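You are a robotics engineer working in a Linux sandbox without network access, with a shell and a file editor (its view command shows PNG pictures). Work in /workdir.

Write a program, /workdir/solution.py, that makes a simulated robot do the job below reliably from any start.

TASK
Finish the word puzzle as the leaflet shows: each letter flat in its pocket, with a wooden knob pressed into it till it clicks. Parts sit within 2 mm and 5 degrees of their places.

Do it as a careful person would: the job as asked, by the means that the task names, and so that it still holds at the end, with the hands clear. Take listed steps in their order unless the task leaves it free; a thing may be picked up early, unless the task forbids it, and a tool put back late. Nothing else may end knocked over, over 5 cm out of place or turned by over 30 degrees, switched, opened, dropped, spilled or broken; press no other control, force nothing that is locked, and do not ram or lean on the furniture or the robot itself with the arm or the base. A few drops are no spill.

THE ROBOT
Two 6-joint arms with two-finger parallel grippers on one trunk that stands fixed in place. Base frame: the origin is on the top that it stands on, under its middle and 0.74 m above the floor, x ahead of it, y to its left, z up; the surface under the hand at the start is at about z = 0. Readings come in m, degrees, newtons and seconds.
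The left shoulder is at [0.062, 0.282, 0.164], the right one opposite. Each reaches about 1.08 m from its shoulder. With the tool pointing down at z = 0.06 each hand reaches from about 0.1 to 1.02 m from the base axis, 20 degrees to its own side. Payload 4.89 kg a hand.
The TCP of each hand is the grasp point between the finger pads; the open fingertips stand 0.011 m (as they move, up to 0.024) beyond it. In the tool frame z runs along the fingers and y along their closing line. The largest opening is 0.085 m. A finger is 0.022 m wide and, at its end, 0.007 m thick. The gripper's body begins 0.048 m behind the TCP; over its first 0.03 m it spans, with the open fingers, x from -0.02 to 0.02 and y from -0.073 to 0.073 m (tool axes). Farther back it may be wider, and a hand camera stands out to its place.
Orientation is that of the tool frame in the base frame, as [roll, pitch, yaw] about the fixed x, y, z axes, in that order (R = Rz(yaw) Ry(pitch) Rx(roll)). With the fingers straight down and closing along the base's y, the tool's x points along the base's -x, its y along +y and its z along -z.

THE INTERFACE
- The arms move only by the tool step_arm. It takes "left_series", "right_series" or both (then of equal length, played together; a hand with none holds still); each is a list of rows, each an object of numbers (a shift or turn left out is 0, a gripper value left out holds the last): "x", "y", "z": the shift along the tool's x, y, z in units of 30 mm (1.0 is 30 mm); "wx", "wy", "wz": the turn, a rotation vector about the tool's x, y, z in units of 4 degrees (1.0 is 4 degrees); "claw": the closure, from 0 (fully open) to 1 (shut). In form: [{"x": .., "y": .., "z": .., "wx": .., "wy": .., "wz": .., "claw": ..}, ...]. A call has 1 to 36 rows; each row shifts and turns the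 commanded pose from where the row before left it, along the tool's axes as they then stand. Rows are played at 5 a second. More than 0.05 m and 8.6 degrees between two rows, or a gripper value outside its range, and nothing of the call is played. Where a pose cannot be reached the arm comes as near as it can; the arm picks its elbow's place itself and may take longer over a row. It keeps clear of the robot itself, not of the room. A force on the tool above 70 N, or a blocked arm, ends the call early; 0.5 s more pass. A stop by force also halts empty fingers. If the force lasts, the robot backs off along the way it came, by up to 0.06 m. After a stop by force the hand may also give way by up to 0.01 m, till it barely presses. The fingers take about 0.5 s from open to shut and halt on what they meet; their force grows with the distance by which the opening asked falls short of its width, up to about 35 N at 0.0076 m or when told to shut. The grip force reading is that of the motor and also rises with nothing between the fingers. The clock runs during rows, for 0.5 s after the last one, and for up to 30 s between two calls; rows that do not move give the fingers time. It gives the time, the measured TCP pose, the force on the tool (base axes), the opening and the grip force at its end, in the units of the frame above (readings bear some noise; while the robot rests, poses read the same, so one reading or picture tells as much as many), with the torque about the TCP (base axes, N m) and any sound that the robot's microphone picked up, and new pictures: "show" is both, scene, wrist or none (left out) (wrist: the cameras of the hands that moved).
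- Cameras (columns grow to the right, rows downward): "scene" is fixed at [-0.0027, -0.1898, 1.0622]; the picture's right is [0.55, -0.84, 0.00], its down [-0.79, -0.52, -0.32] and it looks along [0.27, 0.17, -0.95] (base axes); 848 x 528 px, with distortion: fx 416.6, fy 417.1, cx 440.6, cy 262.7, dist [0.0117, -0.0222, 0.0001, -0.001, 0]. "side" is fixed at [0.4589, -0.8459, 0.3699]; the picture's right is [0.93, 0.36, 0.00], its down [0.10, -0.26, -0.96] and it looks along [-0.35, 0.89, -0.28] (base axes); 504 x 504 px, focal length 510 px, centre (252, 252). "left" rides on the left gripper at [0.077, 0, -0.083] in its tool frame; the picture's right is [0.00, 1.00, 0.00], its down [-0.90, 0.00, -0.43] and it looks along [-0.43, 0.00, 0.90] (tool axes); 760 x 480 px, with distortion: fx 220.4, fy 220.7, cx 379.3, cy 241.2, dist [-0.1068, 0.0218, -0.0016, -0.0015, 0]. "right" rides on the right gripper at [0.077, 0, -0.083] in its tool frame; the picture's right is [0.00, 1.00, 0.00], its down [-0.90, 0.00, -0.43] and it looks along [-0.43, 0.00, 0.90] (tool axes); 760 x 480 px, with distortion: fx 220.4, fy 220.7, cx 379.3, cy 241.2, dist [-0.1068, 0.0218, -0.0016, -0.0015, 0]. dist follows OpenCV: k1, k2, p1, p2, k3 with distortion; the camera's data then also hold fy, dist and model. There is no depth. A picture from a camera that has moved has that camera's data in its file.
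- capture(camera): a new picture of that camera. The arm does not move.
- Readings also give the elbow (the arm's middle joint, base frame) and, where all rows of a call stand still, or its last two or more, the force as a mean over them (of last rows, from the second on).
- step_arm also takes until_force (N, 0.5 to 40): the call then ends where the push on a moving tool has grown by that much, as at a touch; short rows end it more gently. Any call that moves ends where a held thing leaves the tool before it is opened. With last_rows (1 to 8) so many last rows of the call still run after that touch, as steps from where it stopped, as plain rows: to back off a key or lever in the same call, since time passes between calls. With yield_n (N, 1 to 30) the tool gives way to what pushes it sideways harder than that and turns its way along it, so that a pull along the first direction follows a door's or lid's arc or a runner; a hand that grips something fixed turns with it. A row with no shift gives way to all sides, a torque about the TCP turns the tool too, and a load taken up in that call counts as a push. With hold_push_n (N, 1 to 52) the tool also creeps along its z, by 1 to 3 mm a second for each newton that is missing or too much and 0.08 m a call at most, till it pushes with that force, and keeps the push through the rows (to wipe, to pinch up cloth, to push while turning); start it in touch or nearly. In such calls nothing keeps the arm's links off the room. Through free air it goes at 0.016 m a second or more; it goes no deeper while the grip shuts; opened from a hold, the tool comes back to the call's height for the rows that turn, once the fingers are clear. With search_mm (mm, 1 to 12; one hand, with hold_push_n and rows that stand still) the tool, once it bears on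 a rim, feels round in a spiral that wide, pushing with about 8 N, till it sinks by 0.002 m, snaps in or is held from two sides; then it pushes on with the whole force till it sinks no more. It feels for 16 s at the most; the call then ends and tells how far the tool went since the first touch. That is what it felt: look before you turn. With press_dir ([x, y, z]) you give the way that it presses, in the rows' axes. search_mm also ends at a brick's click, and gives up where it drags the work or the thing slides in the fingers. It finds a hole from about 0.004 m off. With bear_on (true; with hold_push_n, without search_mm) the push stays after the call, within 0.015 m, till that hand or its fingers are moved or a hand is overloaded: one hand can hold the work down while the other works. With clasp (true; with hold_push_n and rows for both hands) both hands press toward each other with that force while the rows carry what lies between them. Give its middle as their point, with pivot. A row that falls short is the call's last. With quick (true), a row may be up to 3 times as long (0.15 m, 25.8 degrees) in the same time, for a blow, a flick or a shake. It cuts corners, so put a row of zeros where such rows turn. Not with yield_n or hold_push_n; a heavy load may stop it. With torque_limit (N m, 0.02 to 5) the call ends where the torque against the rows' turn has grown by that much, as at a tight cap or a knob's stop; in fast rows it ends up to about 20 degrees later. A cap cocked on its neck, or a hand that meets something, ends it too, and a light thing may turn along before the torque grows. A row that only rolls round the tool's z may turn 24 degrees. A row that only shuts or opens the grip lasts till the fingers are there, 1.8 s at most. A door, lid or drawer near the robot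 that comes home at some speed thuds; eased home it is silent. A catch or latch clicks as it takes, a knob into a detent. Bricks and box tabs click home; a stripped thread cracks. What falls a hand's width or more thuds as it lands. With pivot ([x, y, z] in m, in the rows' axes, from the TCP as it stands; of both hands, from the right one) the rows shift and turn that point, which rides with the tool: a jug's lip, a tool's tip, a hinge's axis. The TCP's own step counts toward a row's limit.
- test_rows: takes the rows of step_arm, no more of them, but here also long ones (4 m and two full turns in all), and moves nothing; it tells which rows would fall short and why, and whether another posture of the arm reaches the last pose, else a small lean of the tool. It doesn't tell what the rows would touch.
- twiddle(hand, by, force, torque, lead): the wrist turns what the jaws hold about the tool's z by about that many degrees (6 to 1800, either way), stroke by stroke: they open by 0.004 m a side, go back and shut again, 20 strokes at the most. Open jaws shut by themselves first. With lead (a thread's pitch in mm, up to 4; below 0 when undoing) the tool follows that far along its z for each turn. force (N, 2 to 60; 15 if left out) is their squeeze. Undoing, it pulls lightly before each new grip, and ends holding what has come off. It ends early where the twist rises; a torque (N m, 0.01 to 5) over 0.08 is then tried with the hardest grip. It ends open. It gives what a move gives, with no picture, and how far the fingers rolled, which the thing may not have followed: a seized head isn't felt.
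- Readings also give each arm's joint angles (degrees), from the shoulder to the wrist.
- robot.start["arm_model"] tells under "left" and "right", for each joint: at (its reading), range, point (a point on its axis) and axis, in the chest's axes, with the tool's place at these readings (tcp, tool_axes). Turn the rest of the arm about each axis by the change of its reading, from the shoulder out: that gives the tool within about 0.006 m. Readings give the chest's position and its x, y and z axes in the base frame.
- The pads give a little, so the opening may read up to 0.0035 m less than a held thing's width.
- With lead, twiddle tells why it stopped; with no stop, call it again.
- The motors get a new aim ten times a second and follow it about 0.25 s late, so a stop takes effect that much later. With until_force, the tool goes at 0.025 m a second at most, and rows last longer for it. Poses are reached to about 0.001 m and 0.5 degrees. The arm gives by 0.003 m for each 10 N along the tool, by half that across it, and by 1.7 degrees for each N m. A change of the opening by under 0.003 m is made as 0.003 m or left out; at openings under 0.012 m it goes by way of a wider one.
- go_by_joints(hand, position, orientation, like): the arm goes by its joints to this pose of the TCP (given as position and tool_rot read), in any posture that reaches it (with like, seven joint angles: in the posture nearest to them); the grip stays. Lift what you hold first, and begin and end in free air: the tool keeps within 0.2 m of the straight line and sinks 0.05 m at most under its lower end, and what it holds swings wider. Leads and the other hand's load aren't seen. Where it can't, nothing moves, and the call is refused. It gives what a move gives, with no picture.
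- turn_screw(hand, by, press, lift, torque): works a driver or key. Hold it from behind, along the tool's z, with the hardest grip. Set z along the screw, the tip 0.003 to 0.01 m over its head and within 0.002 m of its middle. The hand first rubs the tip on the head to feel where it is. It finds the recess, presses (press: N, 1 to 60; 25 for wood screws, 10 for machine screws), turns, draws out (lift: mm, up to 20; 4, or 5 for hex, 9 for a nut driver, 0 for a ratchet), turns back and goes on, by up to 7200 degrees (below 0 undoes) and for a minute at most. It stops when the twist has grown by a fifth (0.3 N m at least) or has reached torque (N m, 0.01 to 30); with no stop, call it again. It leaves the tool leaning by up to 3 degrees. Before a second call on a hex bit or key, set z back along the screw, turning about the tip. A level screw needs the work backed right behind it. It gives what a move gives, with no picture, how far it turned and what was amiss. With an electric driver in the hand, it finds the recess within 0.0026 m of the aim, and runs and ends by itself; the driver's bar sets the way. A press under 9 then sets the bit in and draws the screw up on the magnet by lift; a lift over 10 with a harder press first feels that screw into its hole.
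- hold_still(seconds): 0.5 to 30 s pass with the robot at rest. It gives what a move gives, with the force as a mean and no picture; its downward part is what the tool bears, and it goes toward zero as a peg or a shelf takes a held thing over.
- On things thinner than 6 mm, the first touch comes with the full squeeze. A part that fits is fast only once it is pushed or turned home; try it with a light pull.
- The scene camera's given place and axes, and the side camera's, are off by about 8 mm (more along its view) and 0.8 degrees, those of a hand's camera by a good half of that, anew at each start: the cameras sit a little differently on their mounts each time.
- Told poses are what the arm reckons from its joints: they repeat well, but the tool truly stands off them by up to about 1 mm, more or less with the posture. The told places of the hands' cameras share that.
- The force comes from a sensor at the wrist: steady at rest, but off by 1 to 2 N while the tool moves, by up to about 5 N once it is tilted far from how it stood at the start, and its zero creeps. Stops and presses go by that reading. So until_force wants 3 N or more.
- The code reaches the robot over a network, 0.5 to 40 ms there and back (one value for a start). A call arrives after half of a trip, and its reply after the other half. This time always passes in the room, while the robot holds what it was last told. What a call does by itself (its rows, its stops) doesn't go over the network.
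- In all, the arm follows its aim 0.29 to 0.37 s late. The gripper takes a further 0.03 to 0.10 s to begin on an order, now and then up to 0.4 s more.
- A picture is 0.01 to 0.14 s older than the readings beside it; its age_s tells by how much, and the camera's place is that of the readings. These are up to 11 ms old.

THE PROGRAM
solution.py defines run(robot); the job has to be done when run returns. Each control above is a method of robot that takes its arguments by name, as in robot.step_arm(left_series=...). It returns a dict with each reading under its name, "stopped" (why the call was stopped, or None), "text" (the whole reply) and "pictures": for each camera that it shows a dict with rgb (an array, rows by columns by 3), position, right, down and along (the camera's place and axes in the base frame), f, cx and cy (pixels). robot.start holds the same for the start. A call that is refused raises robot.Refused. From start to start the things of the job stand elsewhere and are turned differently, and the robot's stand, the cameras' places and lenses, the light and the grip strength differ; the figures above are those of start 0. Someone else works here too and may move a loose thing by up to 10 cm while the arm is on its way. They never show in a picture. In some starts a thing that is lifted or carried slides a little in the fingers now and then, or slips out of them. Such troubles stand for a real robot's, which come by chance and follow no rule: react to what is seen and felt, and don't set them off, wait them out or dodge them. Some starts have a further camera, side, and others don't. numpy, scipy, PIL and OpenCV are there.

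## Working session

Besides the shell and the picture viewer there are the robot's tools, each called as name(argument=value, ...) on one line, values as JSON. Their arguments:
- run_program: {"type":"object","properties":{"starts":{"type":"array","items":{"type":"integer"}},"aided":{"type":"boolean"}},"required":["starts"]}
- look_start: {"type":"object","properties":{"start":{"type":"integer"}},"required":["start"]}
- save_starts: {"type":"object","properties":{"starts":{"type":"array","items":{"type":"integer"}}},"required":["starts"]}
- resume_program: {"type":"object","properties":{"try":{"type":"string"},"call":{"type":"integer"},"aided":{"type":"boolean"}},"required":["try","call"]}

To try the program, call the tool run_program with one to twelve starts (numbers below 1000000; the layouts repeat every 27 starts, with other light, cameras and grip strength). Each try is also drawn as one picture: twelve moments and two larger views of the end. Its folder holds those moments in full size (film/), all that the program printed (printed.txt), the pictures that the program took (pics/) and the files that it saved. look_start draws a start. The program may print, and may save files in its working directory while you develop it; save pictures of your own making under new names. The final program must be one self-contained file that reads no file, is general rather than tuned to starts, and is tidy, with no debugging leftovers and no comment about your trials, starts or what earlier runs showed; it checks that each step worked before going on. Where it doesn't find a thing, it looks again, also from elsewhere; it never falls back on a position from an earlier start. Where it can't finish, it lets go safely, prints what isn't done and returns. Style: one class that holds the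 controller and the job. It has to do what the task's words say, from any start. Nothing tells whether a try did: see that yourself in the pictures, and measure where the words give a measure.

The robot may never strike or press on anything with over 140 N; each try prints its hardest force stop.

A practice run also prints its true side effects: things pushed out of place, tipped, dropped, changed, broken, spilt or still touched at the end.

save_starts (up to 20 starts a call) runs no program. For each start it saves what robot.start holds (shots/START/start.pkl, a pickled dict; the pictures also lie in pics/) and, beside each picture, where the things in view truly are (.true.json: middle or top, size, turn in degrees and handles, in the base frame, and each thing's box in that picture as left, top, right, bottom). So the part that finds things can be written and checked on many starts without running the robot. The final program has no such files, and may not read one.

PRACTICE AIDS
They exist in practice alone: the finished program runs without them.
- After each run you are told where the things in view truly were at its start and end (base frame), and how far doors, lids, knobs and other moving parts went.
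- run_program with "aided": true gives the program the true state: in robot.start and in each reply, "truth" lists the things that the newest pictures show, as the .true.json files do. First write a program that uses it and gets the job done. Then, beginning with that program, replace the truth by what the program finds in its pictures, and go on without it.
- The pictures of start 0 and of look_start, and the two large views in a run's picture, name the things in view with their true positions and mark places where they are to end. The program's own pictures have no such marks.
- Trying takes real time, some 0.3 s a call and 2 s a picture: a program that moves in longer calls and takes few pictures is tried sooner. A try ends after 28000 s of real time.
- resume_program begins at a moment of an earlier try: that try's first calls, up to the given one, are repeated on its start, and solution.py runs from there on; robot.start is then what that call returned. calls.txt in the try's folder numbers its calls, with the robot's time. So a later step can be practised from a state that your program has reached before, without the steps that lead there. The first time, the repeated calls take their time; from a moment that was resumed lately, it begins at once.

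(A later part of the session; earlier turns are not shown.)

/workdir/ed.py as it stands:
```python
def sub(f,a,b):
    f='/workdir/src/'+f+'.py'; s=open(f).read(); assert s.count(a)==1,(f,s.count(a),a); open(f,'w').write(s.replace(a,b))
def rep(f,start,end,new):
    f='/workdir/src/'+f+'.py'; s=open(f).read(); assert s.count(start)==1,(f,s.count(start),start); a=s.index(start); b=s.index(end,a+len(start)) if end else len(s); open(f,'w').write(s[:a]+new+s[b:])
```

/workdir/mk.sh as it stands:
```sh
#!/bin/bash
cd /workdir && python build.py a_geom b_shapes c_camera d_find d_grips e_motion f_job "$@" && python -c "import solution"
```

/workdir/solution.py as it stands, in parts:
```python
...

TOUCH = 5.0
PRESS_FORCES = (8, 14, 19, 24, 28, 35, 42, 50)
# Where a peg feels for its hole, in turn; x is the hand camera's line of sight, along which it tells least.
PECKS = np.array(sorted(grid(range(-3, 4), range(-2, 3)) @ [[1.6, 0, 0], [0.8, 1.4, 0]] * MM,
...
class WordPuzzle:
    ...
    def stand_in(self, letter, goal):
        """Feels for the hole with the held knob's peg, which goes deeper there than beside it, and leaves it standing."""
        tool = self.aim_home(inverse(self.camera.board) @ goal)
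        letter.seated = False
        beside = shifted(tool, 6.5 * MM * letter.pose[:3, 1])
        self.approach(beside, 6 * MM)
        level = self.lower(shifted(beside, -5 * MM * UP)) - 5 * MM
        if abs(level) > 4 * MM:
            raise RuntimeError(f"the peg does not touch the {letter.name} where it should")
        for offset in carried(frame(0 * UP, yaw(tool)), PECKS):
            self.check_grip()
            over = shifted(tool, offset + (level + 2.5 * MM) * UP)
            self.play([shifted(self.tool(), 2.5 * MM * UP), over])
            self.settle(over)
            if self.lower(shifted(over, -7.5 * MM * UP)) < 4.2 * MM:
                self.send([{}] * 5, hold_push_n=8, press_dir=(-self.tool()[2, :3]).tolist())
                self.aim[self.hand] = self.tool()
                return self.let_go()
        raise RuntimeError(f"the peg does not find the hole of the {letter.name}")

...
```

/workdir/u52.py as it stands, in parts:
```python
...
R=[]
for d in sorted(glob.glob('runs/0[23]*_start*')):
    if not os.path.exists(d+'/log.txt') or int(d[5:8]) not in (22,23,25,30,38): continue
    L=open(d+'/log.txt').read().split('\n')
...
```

View /tmp/ends039.png

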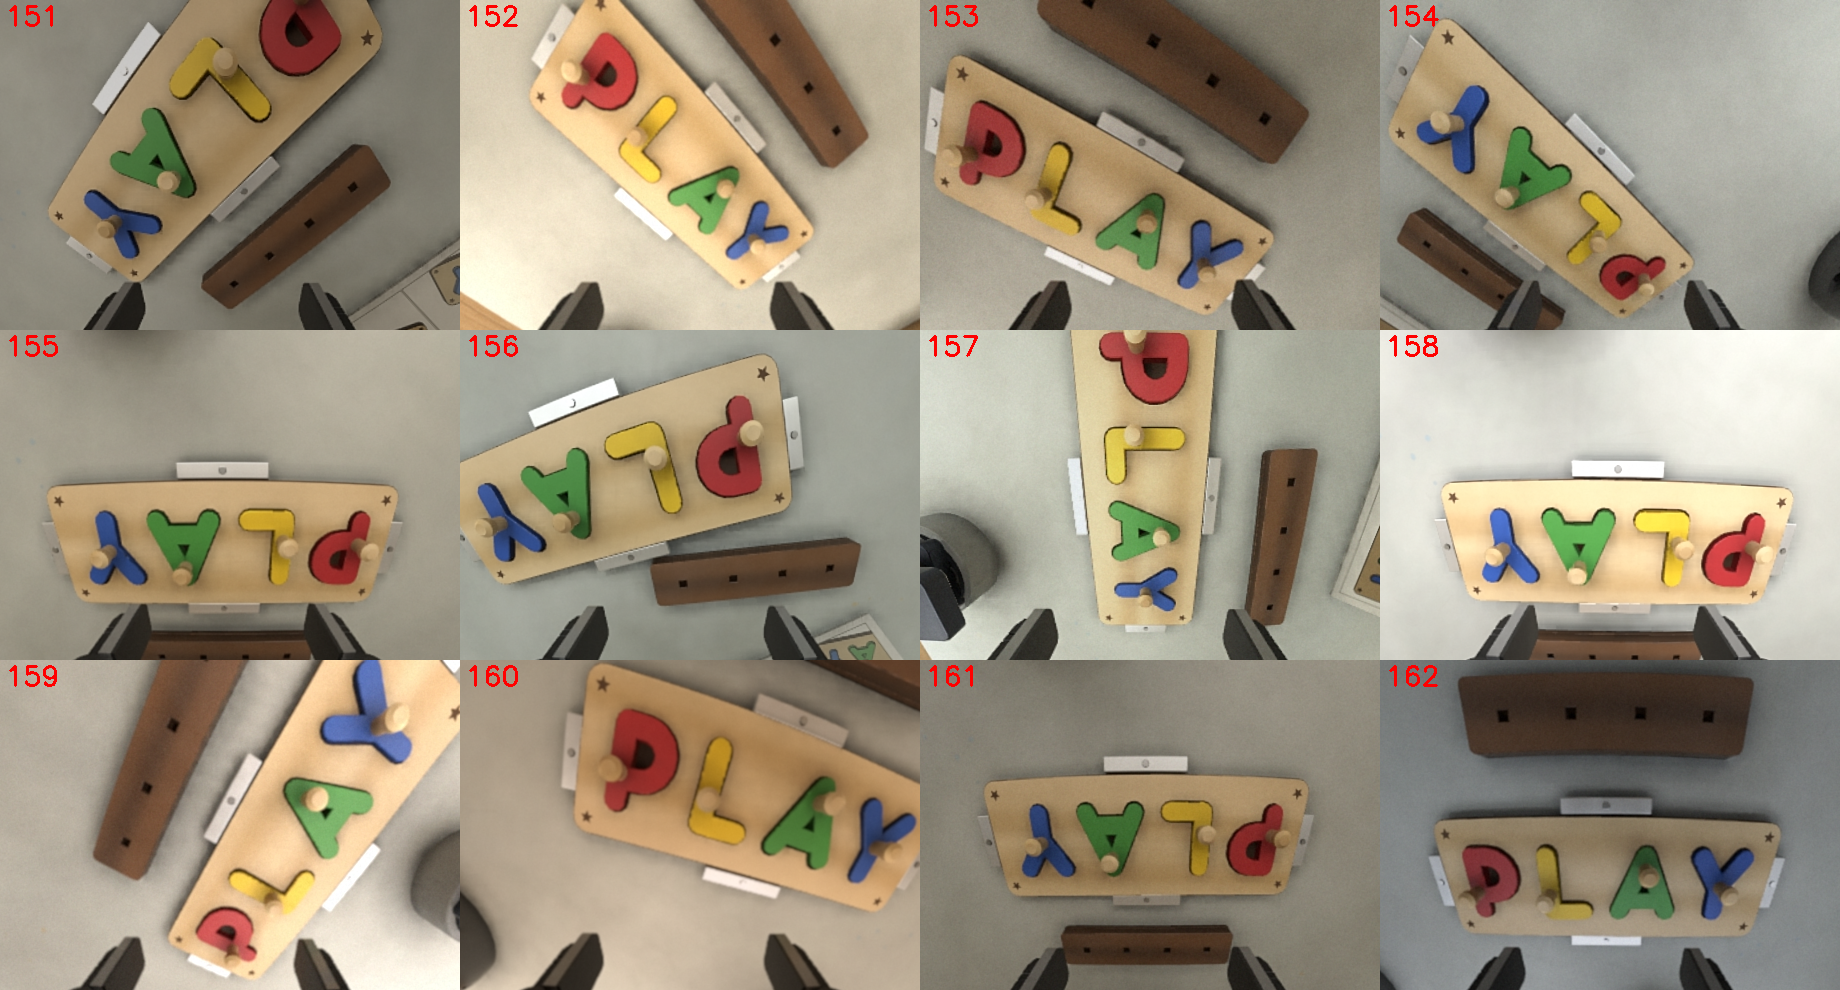

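```bash
cd /workdir && python - <<'EOF'
from ed import *
sub('f_job','hold_push_n=8, press_dir','hold_push_n=SEATING_PUSH, press_dir')
sub('e_motion','TOUCH = 5.0\n','TOUCH = 5.0\nSEATING_PUSH = 13\n')
EOF
./mk.sh dev_log && grep -n "SEATING_PUSH" solution.py && cat src/dev_log.py | head -85 && cat sm.sh
```

```text
1066:SEATING_PUSH = 13
1579:                self.send([{}] * 5, hold_push_n=SEATING_PUSH, press_dir=(-self.tool()[2, :3]).tolist())


import pickle,builtins,time,traceback,sys
_log=open('log.txt','w')
def print(*a): builtins.print(*a,file=_log,flush=True)
np.set_printoptions(precision=1,suppress=True,linewidth=200)
COL=dict(P='red l',L='yellow l',A='green l',Y='blue l',knob='wooden knob',block='block')
def _d(name,pose): return f"{name}({place(pose)[0]*1e3:.1f},{place(pose)[1]*1e3:.1f},{place(pose)[2]*1e3:.1f} y{yaw(pose):.1f} d{dip_of(pose):.1f}"+(f" r{np.degrees(np.arcsin(pose[2,1])):.1f})" if name!='knob' else ')')
_agreement=agreement
class Dev(WordPuzzle):
    n=0; truth=None; depth=0
    def err(self,name,pose):
        if not self.truth: return ''
        c=carried(pose,np.array([[dict(P=.0149,L=.01385,knob=.009).get(name,0),0,0 if name=='knob' else .0055]]))[0]
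        T=[t for t in self.truth if COL[name] in t['name'] and (name=='block' or 'block' not in t['name'])]
        if not T: return '[no truth]'
        t=min(T,key=lambda t:length(c-t['centre']))
        return f"[err {(c-t['centre'])*1e3} tyaw {t['yaw']} tilt {t['tilt']}]"
    def picture(self):
        cap=self.robot.capture; box={}
        class R:
            def capture(s,**k): box['o']=cap(**k); return box['o']
        rob,self.robot=self.robot,R()
        try: v=super().picture()
        finally: self.robot=rob
        o=box['o']; self.truth=o.get('truth') or None
        pic=dict(o['pictures'][self.hand]); pic['rgb']=cv2.imencode('.png',pic['rgb'])[1]
        pickle.dump(dict(pic=pic,tool=self.tool(),w=self.width(),hand=self.hand,tag=sys._getframe(1).f_code.co_name,truth=self.truth,q=self.joints(),camera=self.camera,cameras=self.cameras,flats=self.flats,knobs=self.knobs,fixed=self.fixed,furniture=self.furniture,held=self.held),open(f'v_{self.n:03d}.pkl','wb')); self.n+=1
        return v
    def send(self,rows,**k):
        r=super().send(rows,**k); st=r['stopped'] or ''
        if st or r.get('heard') or 'hold_push_n' in k:
            print('    send',*[f'{a}={b}' for a,b in k.items() if a!='press_dir'],'|','touch' if 'as much as was asked' in st else st[:90],'|',r.get('heard') or '',place(self.tool())*1e3,'w%.1f'%(self.width()*1e3),np.array(r.get(self.hand+'_mean force',r[self.hand+'_wrist_force'])))
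        return r
    def nudge_clear(self,knob,n):
        print('ROLL' if n.depth>0 else 'SHOVE',self.hand,_d('knob',knob.pose),n.stroke*1e3,f'az{yaw(n.tool):.0f} lean{-dip_of(n.tool):.0f} v{self.n}'); super().nudge_clear(knob,n)
    def play(self,path,*a,**k):
        r=super().play(path,*a,**k)
        if not r and not self.readings['stopped']: print('    ASTRAY',to_twist(inverse(path[-1])@self.tool())*[1e3,1e3,1e3,1,1,1],self.joints())
        return r
    def travel(self,goal):
        r=super().travel(goal)
        if not r: print('    travel failed',goal)
        return r
    def calibrate(self,board):
        v=super().calibrate(board); b=self.camera.board
        print('calibrate',self.hand,len(v),b is not None and _d('B',b),to_twist(self.camera.correction)*[1e3,1e3,1e3,1,1,1]); return v
    def scan(self,views):
        super().scan(views)
        print('scan',len(views),*[_d(t.name,t.pose) for t in self.flats.values()],*[f"k{middle(k)*1e3}{k.rank:.2f}" for k in self.knobs],'furn',*[place(b.pose)*100 for b in self.furniture])
    def inspect(self,c):
        n=self.n; old=list(self.knobs); super().inspect(c)
        print(f"inspect {c*1e3} v{n}-{self.n-1} t{self.readings['time_s']}")
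        for t in self.things():
            if t.fresh or (t.name=='knob' and not any(t is o for o in old) and not any(t is o for o in self.fixed.values())): print('   ',_d(t.name,t.pose),'seated' if getattr(t,'seated',0) else '',self.err(t.name,t.pose))
    def take(self,thing,grip):
        print('take',self.hand,_d(thing.name,thing.pose),f"az{yaw(grip.tool):.0f} lean{-dip_of(grip.tool):.0f} w{grip.width*1e3:.1f} open{grip.opening*1e3:.1f} cost{grip.cost:.1f} v{self.n}")
        super().take(thing,grip); print('    holds w%.1f'%(self.width()*1e3),to_twist(inverse(grip.held)@self.held.pose)*[1e3,1e3,1e3,1,1,1])
    def lower(self,goal):
        r=super().lower(goal); print('    lower short %.1f'%(r*1e3),sys._getframe(1).f_code.co_name); return r
    def look_in_hand(self):
        p=self.held.pose
        try: return super().look_in_hand()
        finally: print(f'    in hand v{self.n-1} w{self.width()*1e3:.1f}',to_twist(inverse(p)@self.held.pose)*[1e3,1e3,1e3,1,1,1],_d(self.held.thing.name,self.held.thing.pose),self.err(self.held.thing.name,self.held.thing.pose))
    def aim_home(self,goal):
        b=self.camera.board; t=super().aim_home(goal); print('    board',to_twist(inverse(b)@self.camera.board)[[0,1,5]]*[1e3,1e3,1],f"az{yaw(t):.0f} lean{-dip_of(t):.0f}",place(t)*1e3); return t
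    def press(self,knob,letter):
        print('press',letter.name); super().press(knob,letter); print('PRESSED',letter.name,letter.name in self.clicked,self.readings['time_s'])
    def resume(self):
        self.recover() if self.held else 0; self.setbacks=0; self.survey=self.rise=lambda *a:0; t=self.travel; self.travel=lambda g:0; tt=self.take_turn
        def take_turn(h): self.hand=_S['hand']; del self.rise,self.travel,self.take_turn
        self.take_turn=take_turn; self.work()
def agreement(views,shape,pose):
    a=_agreement(views,shape,pose); f=sys._getframe(1).f_code.co_name
    if f in('come_down_to','look_in_hand','calibrate','look_over'): builtins.print(f' <{f[:4]} {a:.2f}>',file=_log,end='')
    return a
def run(robot):
    c=Dev(robot); t=time.process_time()
    try: c.run()
    except Exception: print(traceback.format_exc()); builtins.print('CRASH',traceback.format_exc()[-300:])
    builtins.print('done',''.join(c.fixed),'t',c.readings['time_s'],'pics',c.n,'cpu %.0f'%(time.process_time()-t))
#!/bin/bash
# sm.sh RUNNUMBER: setbacks per start
for d in /workdir/runs/$1_*; do f=$d/log.txt; echo "== ${d##*_}: takes $(grep -c '^take' $f) rolls $(grep -c ROLL $f) left $(grep -c 'take left' $f) noclick $(grep -c 'PRESSED . False' $f) drops $(grep -c 'left the tool' $f) scans $(grep -c '^scan' $f) tf $(grep -c 'travel failed' $f) pecks $(grep -c 'short.*stand_in' $f) lay $(grep -c 'short.*lay_in' $f)"; grep -o 'Setback.*' $f | sed 's/Setback at the//' | uniq -c; done
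```

run_program(starts=[108,110,26,146,142,163,164,165,166,167,168,169])

```text
start 108: the program ran to its end; ended at 666 s after 458 calls; force stops 0; side effects: none; picture: runs/040_start108/film.png
truly, at the start (base frame, m): red letter middle [0.056, -0.127, 0.006], turned 134.0 degrees; yellow letter middle [0.122, 0.298, 0.006], turned 174.0 degrees; green letter middle [0.353, 0.335, 0.006], turned -172.0 degrees; blue letter middle [0.395, -0.107, 0.006], turned -153.0 degrees; wooden knob middle [0.253, 0.038, 0.017], turned 72.0 degrees; wooden knob middle [0.11, 0.151, 0.006], turned 54.0 degrees; wooden knob middle [0.325, -0.259, 0.006], turned -73.0 degrees; wooden knob middle [0.193, 0.104, 0.013], turned -26.0 degrees; leaflet middle [0.564, 0.132, 0.133], turned -87.0 degrees; white supply box middle [0.56, -0.47, 0.05], turned -92.0 degrees; knob block middle [0.335, 0.06, 0.009], turned -90.0 degrees; brown supply box middle [0.57, 0.58, 0.05], turned -85.0 degrees; brown supply box middle [0.31, -0.44, 0.028], turned -94.0 degrees; white supply box middle [0.3, 0.56, 0.028], turned -87.0 degrees; puzzle board middle [0.215, 0.06, 0.006], turned -90.0 degrees
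truly, at the end (base frame, m): red letter middle [0.214, 0.158, 0.011], turned -91.0 degrees; yellow letter middle [0.214, 0.095, 0.011], turned -89.0 degrees; green letter middle [0.214, 0.028, 0.011], turned -90.0 degrees; blue letter middle [0.213, -0.036, 0.011], turned -90.0 degrees; wooden knob middle [0.208, 0.173, 0.024], turned 89.0 degrees; wooden knob middle [0.228, 0.028, 0.024], turned 89.0 degrees; wooden knob middle [0.213, -0.036, 0.024], turned 31.0 degrees; wooden knob middle [0.206, 0.109, 0.024], turned -34.0 degrees; puzzle board middle [0.214, 0.06, 0.006], turned -90.0 degrees; knob block middle [0.335, 0.06, 0.009], turned -90.0 degrees; leaflet middle [0.564, 0.132, 0.133], turned -87.0 degrees
done PLAY t 666.0 pics 104 cpu 42

start 110: the program ran to its end; ended at 727 s after 483 calls; force stops 0; side effects: none; picture: runs/040_start110/film.png
truly, at the start (base frame, m): red letter middle [0.046, -0.095, 0.006], turned -77.0 degrees; yellow letter middle [0.083, 0.203, 0.006], turned 25.0 degrees; green letter middle [0.287, 0.325, 0.006], turned 72.0 degrees; blue letter middle [0.378, -0.126, 0.006], turned -7.0 degrees; wooden knob middle [0.103, -0.118, 0.006], turned -122.0 degrees; wooden knob middle [0.365, 0.214, 0.006], turned -136.0 degrees; wooden knob middle [0.399, 0.043, 0.006], turned -82.0 degrees; wooden knob middle [0.399, 0.141, 0.006], turned -26.0 degrees; leaflet middle [0.572, 0.091, 0.133], turned -83.0 degrees; brown supply box middle [0.57, 0.58, 0.05], turned -85.0 degrees; knob block middle [0.335, 0.06, 0.009], turned -90.0 degrees; white supply box middle [0.3, 0.56, 0.028], turned -87.0 degrees
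truly, at the end (base frame, m): red letter middle [0.216, 0.157, 0.011], turned -90.0 degrees; yellow letter middle [0.216, 0.094, 0.011], turned -90.0 degrees; green letter middle [0.217, 0.028, 0.011], turned -90.0 degrees; blue letter middle [0.216, -0.036, 0.011], turned -90.0 degrees; wooden knob middle [0.21, 0.172, 0.024], turned 45.0 degrees; wooden knob middle [0.208, 0.108, 0.024], turned 30.0 degrees; wooden knob middle [0.216, -0.036, 0.024], turned 0.0 degrees; wooden knob middle [0.231, 0.028, 0.024], turned 105.0 degrees; puzzle board middle [0.216, 0.06, 0.006], turned -90.0 degrees; knob block middle [0.335, 0.06, 0.009], turned -90.0 degrees; leaflet middle [0.572, 0.091, 0.133], turned -83.0 degrees
done PLAY t 726.5 pics 100 cpu 50

start 26: the program ran to its end; ended at 707 s after 468 calls; force stops 0; side effects: none; picture: runs/040_start26/film.png
truly, at the start (base frame, m): red letter middle [0.261, -0.213, 0.006], turned -66.0 degrees; yellow letter middle [0.254, 0.283, 0.006], turned 95.0 degrees; green letter middle [0.249, 0.385, 0.006], turned -125.0 degrees; blue letter middle [0.418, -0.093, 0.006], turned -17.0 degrees; wooden knob middle [0.396, -0.221, 0.006], turned -14.0 degrees; wooden knob middle [0.119, 0.287, 0.006], turned 74.0 degrees; wooden knob middle [0.376, 0.202, 0.006], turned 146.0 degrees; wooden knob middle [0.281, -0.034, 0.014], turned -6.0 degrees; leaflet middle [0.584, 0.007, 0.133], turned -90.0 degrees; knob block middle [0.335, 0.06, 0.009], turned -90.0 degrees; brown supply box middle [0.57, 0.58, 0.05], turned -85.0 degrees; white supply box middle [0.56, -0.47, 0.05], turned -92.0 degrees; puzzle board middle [0.215, 0.06, 0.006], turned -90.0 degrees
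truly, at the end (base frame, m): red letter middle [0.215, 0.159, 0.011], turned -90.0 degrees; yellow letter middle [0.214, 0.096, 0.011], turned -90.0 degrees; green letter middle [0.215, 0.028, 0.011], turned -90.0 degrees; blue letter middle [0.213, -0.036, 0.011], turned -90.0 degrees; wooden knob middle [0.229, 0.028, 0.024], turned -15.0 degrees; wooden knob middle [0.209, 0.173, 0.024], turned 152.0 degrees; wooden knob middle [0.206, 0.109, 0.024], turned -58.0 degrees; wooden knob middle [0.213, -0.036, 0.024], turned 164.0 degrees; puzzle board middle [0.214, 0.06, 0.006], turned -90.0 degrees; knob block middle [0.335, 0.06, 0.009], turned -90.0 degrees; leaflet middle [0.584, 0.007, 0.133], turned -90.0 degrees
done PLAY t 707.4 pics 98 cpu 46

start 146: the program ran to its end; ended at 782 s after 515 calls; force stops 0; side effects: none; picture: runs/040_start146/film.png
truly, at the start (base frame, m): red letter middle [0.098, 0.017, 0.006], turned 162.0 degrees; yellow letter middle [0.091, 0.29, 0.006], turned -153.0 degrees; green letter middle [0.078, 0.177, 0.006], turned -80.0 degrees; blue letter middle [0.218, -0.138, 0.006], turned 26.0 degrees; wooden knob middle [0.29, 0.033, 0.006], turned -145.0 degrees; wooden knob middle [0.118, 0.283, 0.017], turned 35.0 degrees; wooden knob middle [0.305, 0.23, 0.006], turned 127.0 degrees; wooden knob middle [0.098, 0.211, 0.006], turned -90.0 degrees; leaflet middle [0.561, 0.087, 0.133], turned -100.0 degrees; knob block middle [0.335, 0.11, 0.009], turned -90.0 degrees; brown supply box middle [0.57, 0.63, 0.05], turned -85.0 degrees; white supply box middle [0.3, 0.61, 0.028], turned -87.0 degrees; puzzle board middle [0.215, 0.11, 0.006], turned -90.0 degrees
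truly, at the end (base frame, m): red letter middle [0.216, 0.21, 0.011], turned -90.0 degrees; yellow letter middle [0.215, 0.145, 0.011], turned -90.0 degrees; green letter middle [0.216, 0.079, 0.011], turned -90.0 degrees; blue letter middle [0.216, 0.015, 0.011], turned -90.0 degrees; wooden knob middle [0.216, 0.015, 0.024], turned 15.0 degrees; wooden knob middle [0.207, 0.159, 0.024], turned 120.0 degrees; wooden knob middle [0.21, 0.225, 0.024], turned 1.0 degrees; wooden knob middle [0.23, 0.079, 0.024], turned 119.0 degrees; puzzle board middle [0.216, 0.111, 0.006], turned -90.0 degrees; knob block middle [0.335, 0.11, 0.009], turned -90.0 degrees; leaflet middle [0.561, 0.087, 0.133], turned -100.0 degrees
done PLAY t 782.5 pics 104 cpu 54

start 142: the program ran to its end; ended at 684 s after 450 calls; force stops 0; side effects: none; picture: runs/040_start142/film.png
truly, at the start (base frame, m): red letter middle [0.367, -0.044, 0.006], turned 11.0 degrees; yellow letter middle [0.372, 0.131, 0.006], turned 19.0 degrees; green letter middle [0.34, 0.261, 0.006], turned 49.0 degrees; blue letter middle [0.265, -0.223, 0.006], turned 36.0 degrees; wooden knob middle [0.088, 0.17, 0.006], turned 155.0 degrees; wooden knob middle [0.294, -0.138, 0.006], turned 11.0 degrees; wooden knob middle [0.076, -0.175, 0.006], turned 134.0 degrees; wooden knob middle [0.215, 0.129, 0.017], turned -174.0 degrees; brown supply box middle [0.52, 0.58, 0.05], turned -85.0 degrees; leaflet middle [0.534, 0.109, 0.133], turned -93.0 degrees; white supply box middle [0.25, 0.56, 0.028], turned -87.0 degrees; white supply box middle [0.51, -0.47, 0.05], turned -92.0 degrees; knob block middle [0.285, 0.06, 0.009], turned -90.0 degrees
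truly, at the end (base frame, m): red letter middle [0.165, 0.158, 0.011], turned -90.0 degrees; yellow letter middle [0.165, 0.096, 0.011], turned -89.0 degrees; green letter middle [0.165, 0.028, 0.011], turned -90.0 degrees; blue letter middle [0.165, -0.036, 0.011], turned -90.0 degrees; wooden knob middle [0.157, 0.109, 0.024], turned 15.0 degrees; wooden knob middle [0.166, -0.036, 0.024], turned -45.0 degrees; wooden knob middle [0.179, 0.027, 0.024], turned -60.0 degrees; wooden knob middle [0.159, 0.172, 0.024], turned 46.0 degrees; puzzle board middle [0.165, 0.06, 0.006], turned -90.0 degrees; knob block middle [0.285, 0.06, 0.009], turned -90.0 degrees; leaflet middle [0.534, 0.109, 0.133], turned -93.0 degrees
done PLAY t 684.4 pics 98 cpu 45

start 163: the program ran to its end; ended at 675 s after 458 calls; force stops 0; side effects: none; picture: runs/040_start163/film.png
truly, at the start (base frame, m): red letter middle [0.113, -0.002, 0.006], turned 92.0 degrees; yellow letter middle [0.456, 0.186, 0.006], turned 177.0 degrees; green letter middle [0.445, 0.444, 0.006], turned 171.0 degrees; blue letter middle [0.342, -0.01, 0.006], turned -152.0 degrees; wooden knob middle [0.23, 0.002, 0.006], turned -126.0 degrees; wooden knob middle [0.154, 0.325, 0.006], turned -108.0 degrees; wooden knob middle [0.243, 0.166, 0.016], turned -32.0 degrees; wooden knob middle [0.271, 0.448, 0.006], turned -148.0 degrees; white supply box middle [0.35, 0.71, 0.028], turned -87.0 degrees; knob block middle [0.385, 0.21, 0.009], turned -90.0 degrees; brown supply box middle [0.62, 0.73, 0.05], turned -85.0 degrees; puzzle board middle [0.265, 0.21, 0.006], turned -90.0 degrees; leaflet middle [0.629, 0.234, 0.133], turned -98.0 degrees
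truly, at the end (base frame, m): red letter middle [0.265, 0.31, 0.011], turned -90.0 degrees; yellow letter middle [0.265, 0.246, 0.011], turned -91.0 degrees; green letter middle [0.264, 0.178, 0.011], turned -90.0 degrees; blue letter middle [0.264, 0.115, 0.011], turned -90.0 degrees; wooden knob middle [0.259, 0.324, 0.024], turned -90.0 degrees; wooden knob middle [0.278, 0.178, 0.024], turned -75.0 degrees; wooden knob middle [0.257, 0.26, 0.024], turned -30.0 degrees; wooden knob middle [0.264, 0.116, 0.024], turned 15.0 degrees; puzzle board middle [0.264, 0.211, 0.006], turned -90.0 degrees; knob block middle [0.385, 0.21, 0.009], turned -90.0 degrees; leaflet middle [0.629, 0.234, 0.133], turned -98.0 degrees
done PLAY t 674.7 pics 99 cpu 41

start 164: the program ran to its end; ended at 579 s after 385 calls; force stops 0; side effects: none; picture: runs/040_start164/film.png
truly, at the start (base frame, m): red letter middle [0.046, -0.095, 0.006], turned -77.0 degrees; yellow letter middle [0.083, 0.203, 0.006], turned 25.0 degrees; green letter middle [0.287, 0.325, 0.006], turned 72.0 degrees; blue letter middle [0.378, -0.126, 0.006], turned -7.0 degrees; wooden knob middle [0.103, -0.118, 0.006], turned -122.0 degrees; wooden knob middle [0.365, 0.214, 0.006], turned -136.0 degrees; wooden knob middle [0.399, 0.043, 0.006], turned -82.0 degrees; wooden knob middle [0.399, 0.141, 0.006], turned -26.0 degrees; leaflet middle [0.572, 0.09, 0.133], turned -83.0 degrees; brown supply box middle [0.57, 0.58, 0.05], turned -85.0 degrees; white supply box middle [0.3, 0.56, 0.028], turned -87.0 degrees; knob block middle [0.335, 0.06, 0.009], turned -90.0 degrees; white supply box middle [0.56, -0.47, 0.05], turned -92.0 degrees
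truly, at the end (base frame, m): red letter middle [0.216, 0.159, 0.011], turned -90.0 degrees; yellow letter middle [0.215, 0.096, 0.011], turned -90.0 degrees; green letter middle [0.215, 0.029, 0.011], turned -90.0 degrees; blue letter middle [0.215, -0.034, 0.011], turned -90.0 degrees; wooden knob middle [0.21, 0.174, 0.024], turned -105.0 degrees; wooden knob middle [0.207, 0.11, 0.024], turned 30.0 degrees; wooden knob middle [0.215, -0.034, 0.024], turned -3.0 degrees; wooden knob middle [0.229, 0.029, 0.024], turned 105.0 degrees; puzzle board middle [0.215, 0.061, 0.006], turned -90.0 degrees; knob block middle [0.335, 0.06, 0.009], turned -90.0 degrees; leaflet middle [0.572, 0.09, 0.133], turned -83.0 degrees
done PLAY t 579.2 pics 82 cpu 42

start 165: the program ran to its end; ended at 626 s after 418 calls; force stops 0; side effects: none; picture: runs/040_start165/film.png
truly, at the start (base frame, m): red letter middle [0.257, -0.151, 0.006], turned -160.0 degrees; yellow letter middle [0.08, 0.091, 0.006], turned 55.0 degrees; green letter middle [0.277, 0.281, 0.006], turned 115.0 degrees; blue letter middle [0.363, -0.173, 0.006], turned 82.0 degrees; wooden knob middle [0.405, 0.19, 0.006], turned 147.0 degrees; wooden knob middle [0.166, -0.187, 0.006], turned -50.0 degrees; wooden knob middle [0.408, 0.036, 0.006], turned 40.0 degrees; wooden knob middle [0.331, 0.214, 0.006], turned -31.0 degrees; leaflet middle [0.58, 0.007, 0.133], turned -95.0 degrees; brown supply box middle [0.57, 0.58, 0.05], turned -85.0 degrees; knob block middle [0.375, 0.063, 0.009], turned -85.0 degrees; white supply box middle [0.3, 0.56, 0.028], turned -87.0 degrees
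truly, at the end (base frame, m): red letter middle [0.215, 0.159, 0.011], turned -91.0 degrees; yellow letter middle [0.215, 0.096, 0.011], turned -91.0 degrees; green letter middle [0.215, 0.029, 0.011], turned -90.0 degrees; blue letter middle [0.215, -0.034, 0.011], turned -90.0 degrees; wooden knob middle [0.215, -0.034, 0.024], turned 60.0 degrees; wooden knob middle [0.208, 0.11, 0.024], turned -75.0 degrees; wooden knob middle [0.209, 0.174, 0.024], turned 135.0 degrees; wooden knob middle [0.229, 0.029, 0.024], turned 15.0 degrees; puzzle board middle [0.215, 0.061, 0.006], turned -90.0 degrees; knob block middle [0.375, 0.063, 0.009], turned -85.0 degrees; leaflet middle [0.58, 0.007, 0.133], turned -95.0 degrees
done PLAY t 625.8 pics 92 cpu 38

start 166: the program ran to its end; ended at 623 s after 428 calls; force stops 0; side effects: none; picture: runs/040_start166/film.png
truly, at the start (base frame, m): red letter middle [0.259, -0.113, 0.006], turned 102.0 degrees; yellow letter middle [0.196, 0.461, 0.006], turned 108.0 degrees; green letter middle [0.354, 0.317, 0.006], turned -32.0 degrees; blue letter middle [0.462, 0.042, 0.006], turned -151.0 degrees; wooden knob middle [0.453, 0.234, 0.006], turned -125.0 degrees; wooden knob middle [0.427, 0.384, 0.006], turned -44.0 degrees; wooden knob middle [0.197, -0.072, 0.006], turned -159.0 degrees; wooden knob middle [0.423, 0.076, 0.006], turned 11.0 degrees; brown supply box middle [0.62, 0.63, 0.05], turned -85.0 degrees; white supply box middle [0.35, 0.61, 0.028], turned -87.0 degrees; leaflet middle [0.663, 0.113, 0.133], turned -91.0 degrees; knob block middle [0.388, 0.076, 0.009], turned -96.0 degrees; white supply box middle [0.61, -0.42, 0.05], turned -92.0 degrees; brown supply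 box middle [0.36, -0.39, 0.028], turned -94.0 degrees
truly, at the end (base frame, m): red letter middle [0.265, 0.209, 0.011], turned -90.0 degrees; yellow letter middle [0.266, 0.146, 0.011], turned -90.0 degrees; green letter middle [0.266, 0.078, 0.011], turned -90.0 degrees; blue letter middle [0.266, 0.015, 0.011], turned -90.0 degrees; wooden knob middle [0.258, 0.16, 0.024], turned 14.0 degrees; wooden knob middle [0.266, 0.015, 0.024], turned 47.0 degrees; wooden knob middle [0.259, 0.223, 0.024], turned -30.0 degrees; wooden knob middle [0.28, 0.078, 0.025], turned -120.0 degrees; puzzle board middle [0.266, 0.11, 0.006], turned -90.0 degrees; knob block middle [0.388, 0.076, 0.009], turned -96.0 degrees; leaflet middle [0.663, 0.113, 0.133], turned -91.0 degrees
done PLAY t 623.4 pics 95 cpu 46

start 167: the program ran to its end; ended at 711 s after 481 calls; force stops 0; side effects: none; picture: runs/040_start167/film.png
truly, at the start (base frame, m): red letter middle [0.146, -0.111, 0.006], turned -101.0 degrees; yellow letter middle [0.381, 0.225, 0.006], turned -93.0 degrees; green letter middle [0.284, 0.407, 0.006], turned 63.0 degrees; blue letter middle [0.292, -0.069, 0.006], turned -128.0 degrees; wooden knob middle [0.039, 0.257, 0.006], turned 169.0 degrees; wooden knob middle [0.112, 0.314, 0.006], turned -146.0 degrees; wooden knob middle [0.199, 0.128, 0.018], turned -20.0 degrees; wooden knob middle [0.048, 0.122, 0.006], turned -170.0 degrees; leaflet middle [0.553, 0.093, 0.133], turned -92.0 degrees; brown supply box middle [0.52, 0.63, 0.05], turned -85.0 degrees; knob block middle [0.285, 0.11, 0.009], turned -90.0 degrees; white supply box middle [0.25, 0.61, 0.028], turned -87.0 degrees; puzzle board middle [0.165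, 0.11, 0.006], turned -90.0 degrees
truly, at the end (base frame, m): red letter middle [0.163, 0.209, 0.011], turned -90.0 degrees; yellow letter middle [0.164, 0.146, 0.011], turned -90.0 degrees; green letter middle [0.165, 0.079, 0.011], turned -89.0 degrees; blue letter middle [0.165, 0.014, 0.011], turned -90.0 degrees; wooden knob middle [0.179, 0.079, 0.025], turned 105.0 degrees; wooden knob middle [0.164, 0.014, 0.024], turned 135.0 degrees; wooden knob middle [0.157, 0.223, 0.024], turned -32.0 degrees; wooden knob middle [0.156, 0.16, 0.024], turned 30.0 degrees; puzzle board middle [0.164, 0.11, 0.006], turned -90.0 degrees; knob block middle [0.285, 0.11, 0.009], turned -90.0 degrees; leaflet middle [0.553, 0.093, 0.133], turned -92.0 degrees
done LAYP t 711.2 pics 107 cpu 48

start 168: the program ran to its end; ended at 654 s after 414 calls; force stops 0; side effects: none; picture: runs/040_start168/film.png
truly, at the start (base frame, m): red letter middle [0.283, -0.185, 0.006], turned 97.0 degrees; yellow letter middle [0.195, 0.411, 0.006], turned 102.0 degrees; green letter middle [0.302, 0.325, 0.006], turned -41.0 degrees; blue letter middle [0.428, -0.054, 0.006], turned 76.0 degrees; wooden knob middle [0.193, 0.052, 0.006], turned -79.0 degrees; wooden knob middle [0.222, -0.144, 0.006], turned 113.0 degrees; wooden knob middle [0.208, -0.068, 0.006], turned -173.0 degrees; wooden knob middle [0.371, -0.049, 0.006], turned 36.0 degrees; brown supply box middle [0.62, 0.63, 0.05], turned -85.0 degrees; leaflet middle [0.632, 0.093, 0.133], turned -92.0 degrees; white supply box middle [0.61, -0.42, 0.05], turned -92.0 degrees; white supply box middle [0.35, 0.61, 0.028], turned -87.0 degrees; knob block middle [0.385, 0.11, 0.009], turned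 -90.0 degrees; brown supply box middle [0.36, -0.39, 0.028], turned -94.0 degrees
truly, at the end (base frame, m): red letter middle [0.265, 0.209, 0.011], turned -90.0 degrees; yellow letter middle [0.264, 0.146, 0.011], turned -90.0 degrees; green letter middle [0.265, 0.079, 0.011], turned -90.0 degrees; blue letter middle [0.265, 0.015, 0.011], turned -89.0 degrees; wooden knob middle [0.279, 0.079, 0.024], turned -90.0 degrees; wooden knob middle [0.26, 0.224, 0.024], turned -61.0 degrees; wooden knob middle [0.256, 0.16, 0.024], turned -75.0 degrees; wooden knob middle [0.265, 0.015, 0.024], turned -44.0 degrees; puzzle board middle [0.265, 0.111, 0.006], turned -90.0 degrees; knob block middle [0.385, 0.11, 0.009], turned -90.0 degrees; leaflet middle [0.632, 0.093, 0.133], turned -92.0 degrees
done PLAY t 654.2 pics 86 cpu 44

start 169: the program ran to its end; ended at 846 s after 563 calls; force stops 0; side effects: none; picture: runs/040_start169/film.png
truly, at the start (base frame, m): red letter middle [0.367, -0.044, 0.006], turned 11.0 degrees; yellow letter middle [0.371, 0.131, 0.006], turned 19.0 degrees; green letter middle [0.34, 0.261, 0.006], turned 49.0 degrees; blue letter middle [0.265, -0.223, 0.006], turned 36.0 degrees; wooden knob middle [0.088, 0.17, 0.006], turned 155.0 degrees; wooden knob middle [0.294, -0.138, 0.006], turned 11.0 degrees; wooden knob middle [0.076, -0.175, 0.006], turned 134.0 degrees; wooden knob middle [0.214, 0.129, 0.017], turned -174.0 degrees; leaflet middle [0.534, 0.109, 0.133], turned -93.0 degrees; brown supply box middle [0.52, 0.58, 0.05], turned -85.0 degrees; knob block middle [0.285, 0.06, 0.009], turned -90.0 degrees
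truly, at the end (base frame, m): red letter middle [0.166, 0.159, 0.011], turned -90.0 degrees; yellow letter middle [0.165, 0.097, 0.011], turned -90.0 degrees; green letter middle [0.164, 0.029, 0.011], turned -90.0 degrees; blue letter middle [0.164, -0.035, 0.011], turned -90.0 degrees; wooden knob middle [0.157, 0.111, 0.024], turned 15.0 degrees; wooden knob middle [0.178, 0.029, 0.024], turned -90.0 degrees; wooden knob middle [0.164, -0.035, 0.024], turned 28.0 degrees; wooden knob middle [0.16, 0.174, 0.024], turned 56.0 degrees; knob block middle [0.285, 0.06, 0.009], turned -90.0 degrees; puzzle board middle [0.165, 0.061, 0.006], turned -90.0 degrees; leaflet middle [0.534, 0.109, 0.133], turned -93.0 degrees
done PLAY t 846.2 pics 122 cpu 53
```

```bash
cd /workdir && ./sm.sh 040 && sed -e "s/0\[23\]\*_start/040_start/; s/(22,23,25,30,38)/(40,)/; s/hold_push_n=8/hold_push_n=13/; s/::14/::5/" u52.py > u53.py && python u53.py | cut -c1-200; echo; grep -h -B8 "PRESSED A" runs/040_start166/log.txt runs/040_start167/log.txt | cut -c1-200; echo; tail -22 runs/040_start167/log.txt | cut -c1-220
```

```text
== start108: takes 13 rolls 0 left 0 noclick 0 drops 3 scans 1 tf 2 pecks 8 lay 4
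      1  P: the arm did not get where it was going.
      1  A: a part has slipped out.
      1  A: the arm did not get where it was going.
== start110: takes 13 rolls 0 left 0 noclick 0 drops 1 scans 1 tf 0 pecks 11 lay 4
      1  P: the hand was held up on its way down.
== start142: takes 13 rolls 0 left 0 noclick 0 drops 1 scans 1 tf 0 pecks 8 lay 4
      1  A: a part has slipped out.
== start146: takes 13 rolls 0 left 0 noclick 0 drops 0 scans 1 tf 0 pecks 16 lay 5
      1  L: a part has shifted in the fingers.
== start163: takes 13 rolls 0 left 0 noclick 0 drops 0 scans 1 tf 0 pecks 9 lay 5
      1  P: a part is not where it was.
== start164: takes 9 rolls 0 left 0 noclick 0 drops 0 scans 1 tf 0 pecks 10 lay 4
== start165: takes 11 rolls 0 left 0 noclick 0 drops 0 scans 1 tf 0 pecks 8 lay 6
== start166: takes 11 rolls 0 left 0 noclick 0 drops 1 scans 1 tf 0 pecks 8 lay 5
      1  P: the grip is not the one planned.
      1  A: the hand was held up on its way down.
== start167: takes 13 rolls 0 left 0 noclick 0 drops 0 scans 1 tf 1 pecks 8 lay 5
      1  Y: the arm did not get where it was going.
== start168: takes 10 rolls 0 left 0 noclick 0 drops 0 scans 1 tf 0 pecks 10 lay 4
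== start169: takes 16 rolls 0 left 0 noclick 0 drops 3 scans 2 tf 3 pecks 14 lay 4
      2  A: the arm did not get where it was going.
      1  A: a part sits badly in the fingers.
      1  Y: the arm did not get where it was going.
== start26: takes 12 rolls 0 left 0 noclick 0 drops 0 scans 1 tf 0 pecks 13 lay 4
51 3
040_start110 False [] [6.2, 3.6] [-0.3 -0.2 -0.8] [ 2.3  1.9 10.6] -31.0 88.6 52 14.4
040_start146 False [] [5.5, 3.6] [ 0.9  0.3 -2.6] [-1.1 -1.3 10.6] -39.0 89.4 45 14.9
040_start26 False [] [6.2, 3.6] [ 0.5  0.  -1.2] [-1.3 -0.2 10.6] -45.0 89.4 38 14.5
ok sample
040_start108 True [(36.8, 83.2)] [6.5, 3.2] [-0.   0.7 -2.3] [ 0.8 -2.7  9.6] -31.0 89.3 52 14.4
040_start110 True [(36.3, 82.4)] [6.2, 3.2] [ 0.4  0.  -2.2] [ 2.9  0.5 10.2] -31.0 89.2 52 14.4
040_start142 True [(36.2, 87.7)] [5.9, 2.8] [ 0.6  0.3 -2.9] [ 1.4  0.4 10.1] -38.0 89.9 45 14.5
040_start146 True [(38.1, 88.7)] [6.8, 4.0] [ 0.9  0.5 -0.9] [-1.8 -1.2  9.9] -46.0 89.8 38 14.4
040_start163 True [(37.4, 89.4)] [6.6, 3.9] [ 0.2  1.1 -1.3] [ 1.5 -0.9 10.2] -39.0 89.2 45 14.4
040_start164 True [(35.2, 86.5)] [4.9, 4.9, 3.3] [-1.5 -0.5 -3.8] [-1.5 -2.7 10.3] -31.0 89.5 52 14.4
040_start166 True [(33.9, 85.9)] [6.0, 3.3] [-0.5  0.1 -5.1] [ 0.7 -2.8  8.8] -31.0 88.9 52 14.3
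040_start167 True [(34.2, 82.5)] [6.1, 2.8] [ 0.6  0.1 -4.4] [-0.7 -2.1  8.5] -45.0 88.8 38 14.3
040_start168 True [(36.9, 87.7)] [5.4, 3.6] [ 0.8 -0.1 -2.8] [ 1.5 -1.7  9.8] -38.0 89.8 45 14.4
040_start169 True [(37.6, 80.8)] [5.8, 4.8, 3.4] [-2.   0.1 -2. ] [2.4 0.9 9.6] -31.0 89.4 52 14.9
040_start26 True [(36.2, 85.9)] [5.4, 2.9] [-0.3 -0.7 -3.6] [ 1.1  0.1 10.8] -32.0 89.3 52 14.5
[[33.035 80.97 ]
 [35.125 84.15 ]
 [36.45  85.9  ]
 [37.325 87.7  ]
 [38.065 89.4  ]]

press A
    send until_force=5.0 | touch |  [280.4  77.3  63.9] w0.0 [0.7 0.6 0.8]
    send until_force=5.0 | touch |  [280.6  77.6  63.9] w0.0 [0.9 0.9 1.1]
    lower short 4.5 press
    send hold_push_n=8 |  | snap [280.3  77.   63.4] w0.0 [0.6 0.3 7.4]
    send until_force=5.0 | touch |  [280.3  77.2  63.4] w0.0 [0.5 0.3 1.1]
    send until_force=5.0 | touch |  [280.4  77.5  63.3] w0.0 [0.9 0.1 1.3]
    lower short 3.9 press
PRESSED A True 469.3
--
press A
    send until_force=5.0 | touch | snap [177.8  80.6  63. ] w0.0 [ 0.  -0.5  0.6]
    send until_force=5.0 | touch |  [177.8  80.6  63. ] w0.0 [-0.2 -1.6  7.3]
    lower short 3.6 press
    send hold_push_n=8 |  |  [178.3  80.5  62.5] w0.0 [-1.  -1.1  7.7]
    send until_force=5.0 | touch |  [178.1  80.2  62.6] w0.0 [-0.6  0.3  0.9]
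    send until_force=5.0 | touch |  [178.1  80.3  62.6] w0.0 [-1.1 -1.   7.3]
    lower short 3.2 press
PRESSED A True 490.1

    Y(164.1,15.7,5.0 y-89.9 d-0.0 r0.0) seated 
    knob(160.5,227.5,40.2 y-39.5 d87.7)  
take right P(167.1,230.8,11.2 y-62.3 d-0.0 r0.0) az28 lean0 w45.3 open57.3 cost0.8 v99
 <come 0.74>    lower short -0.3 take
    holds w45.2 [ 0.  -0.   0.3 -0.1  0.   0.1]
 <look 0.43> <look 0.44>    in hand v100 w45.2 [-1.   0.5 -0.   0.2  0.4  0.3] P(163.4,225.1,54.6 y-89.3 d0.3 r0.0) 
    board [-0.  -0.6  0. ] az-0 lean-0 [174.6 208.4  31.7]
    send until_force=5.0 | touch |  [174.7 208.5  36.3] w45.2 [-0.3 -0.5  0.1]
    send until_force=5.0 | touch |  [174.7 208.7  32.3] w45.2 [-0.4 -0.8  1.4]
    send until_force=5.0 | touch |  [174.8 208.7  32.3] w45.2 [-1.1 -2.   5.3]
    lower short 2.6 lay_in
inspect [165.5 214.9  11.2] v101-103 t684.8
    P(162.2,223.9,5.0 y-89.9 d-0.0 r0.0) seated 
    knob(155.0,224.4,33.6 y120.2 d86.0)  
press P
    send until_force=5.0 | touch |  [154.6 225.1  62.2] w0.0 [ 0.3 -0.7  4.7]
    send until_force=5.0 | touch |  [154.8 225.2  62. ] w0.0 [-0.3 -0.7  6.4]
    lower short 2.6 press
    send hold_push_n=8 |  |  [155.9 225.   61.5] w0.0 [-1.4 -0.6  7.9]
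    send until_force=5.0 | touch |  [156.3 224.2  61.9] w0.0 [-0.6 -0.5  0.6]
    lower short 2.3 press
PRESSED P True 704.5
```

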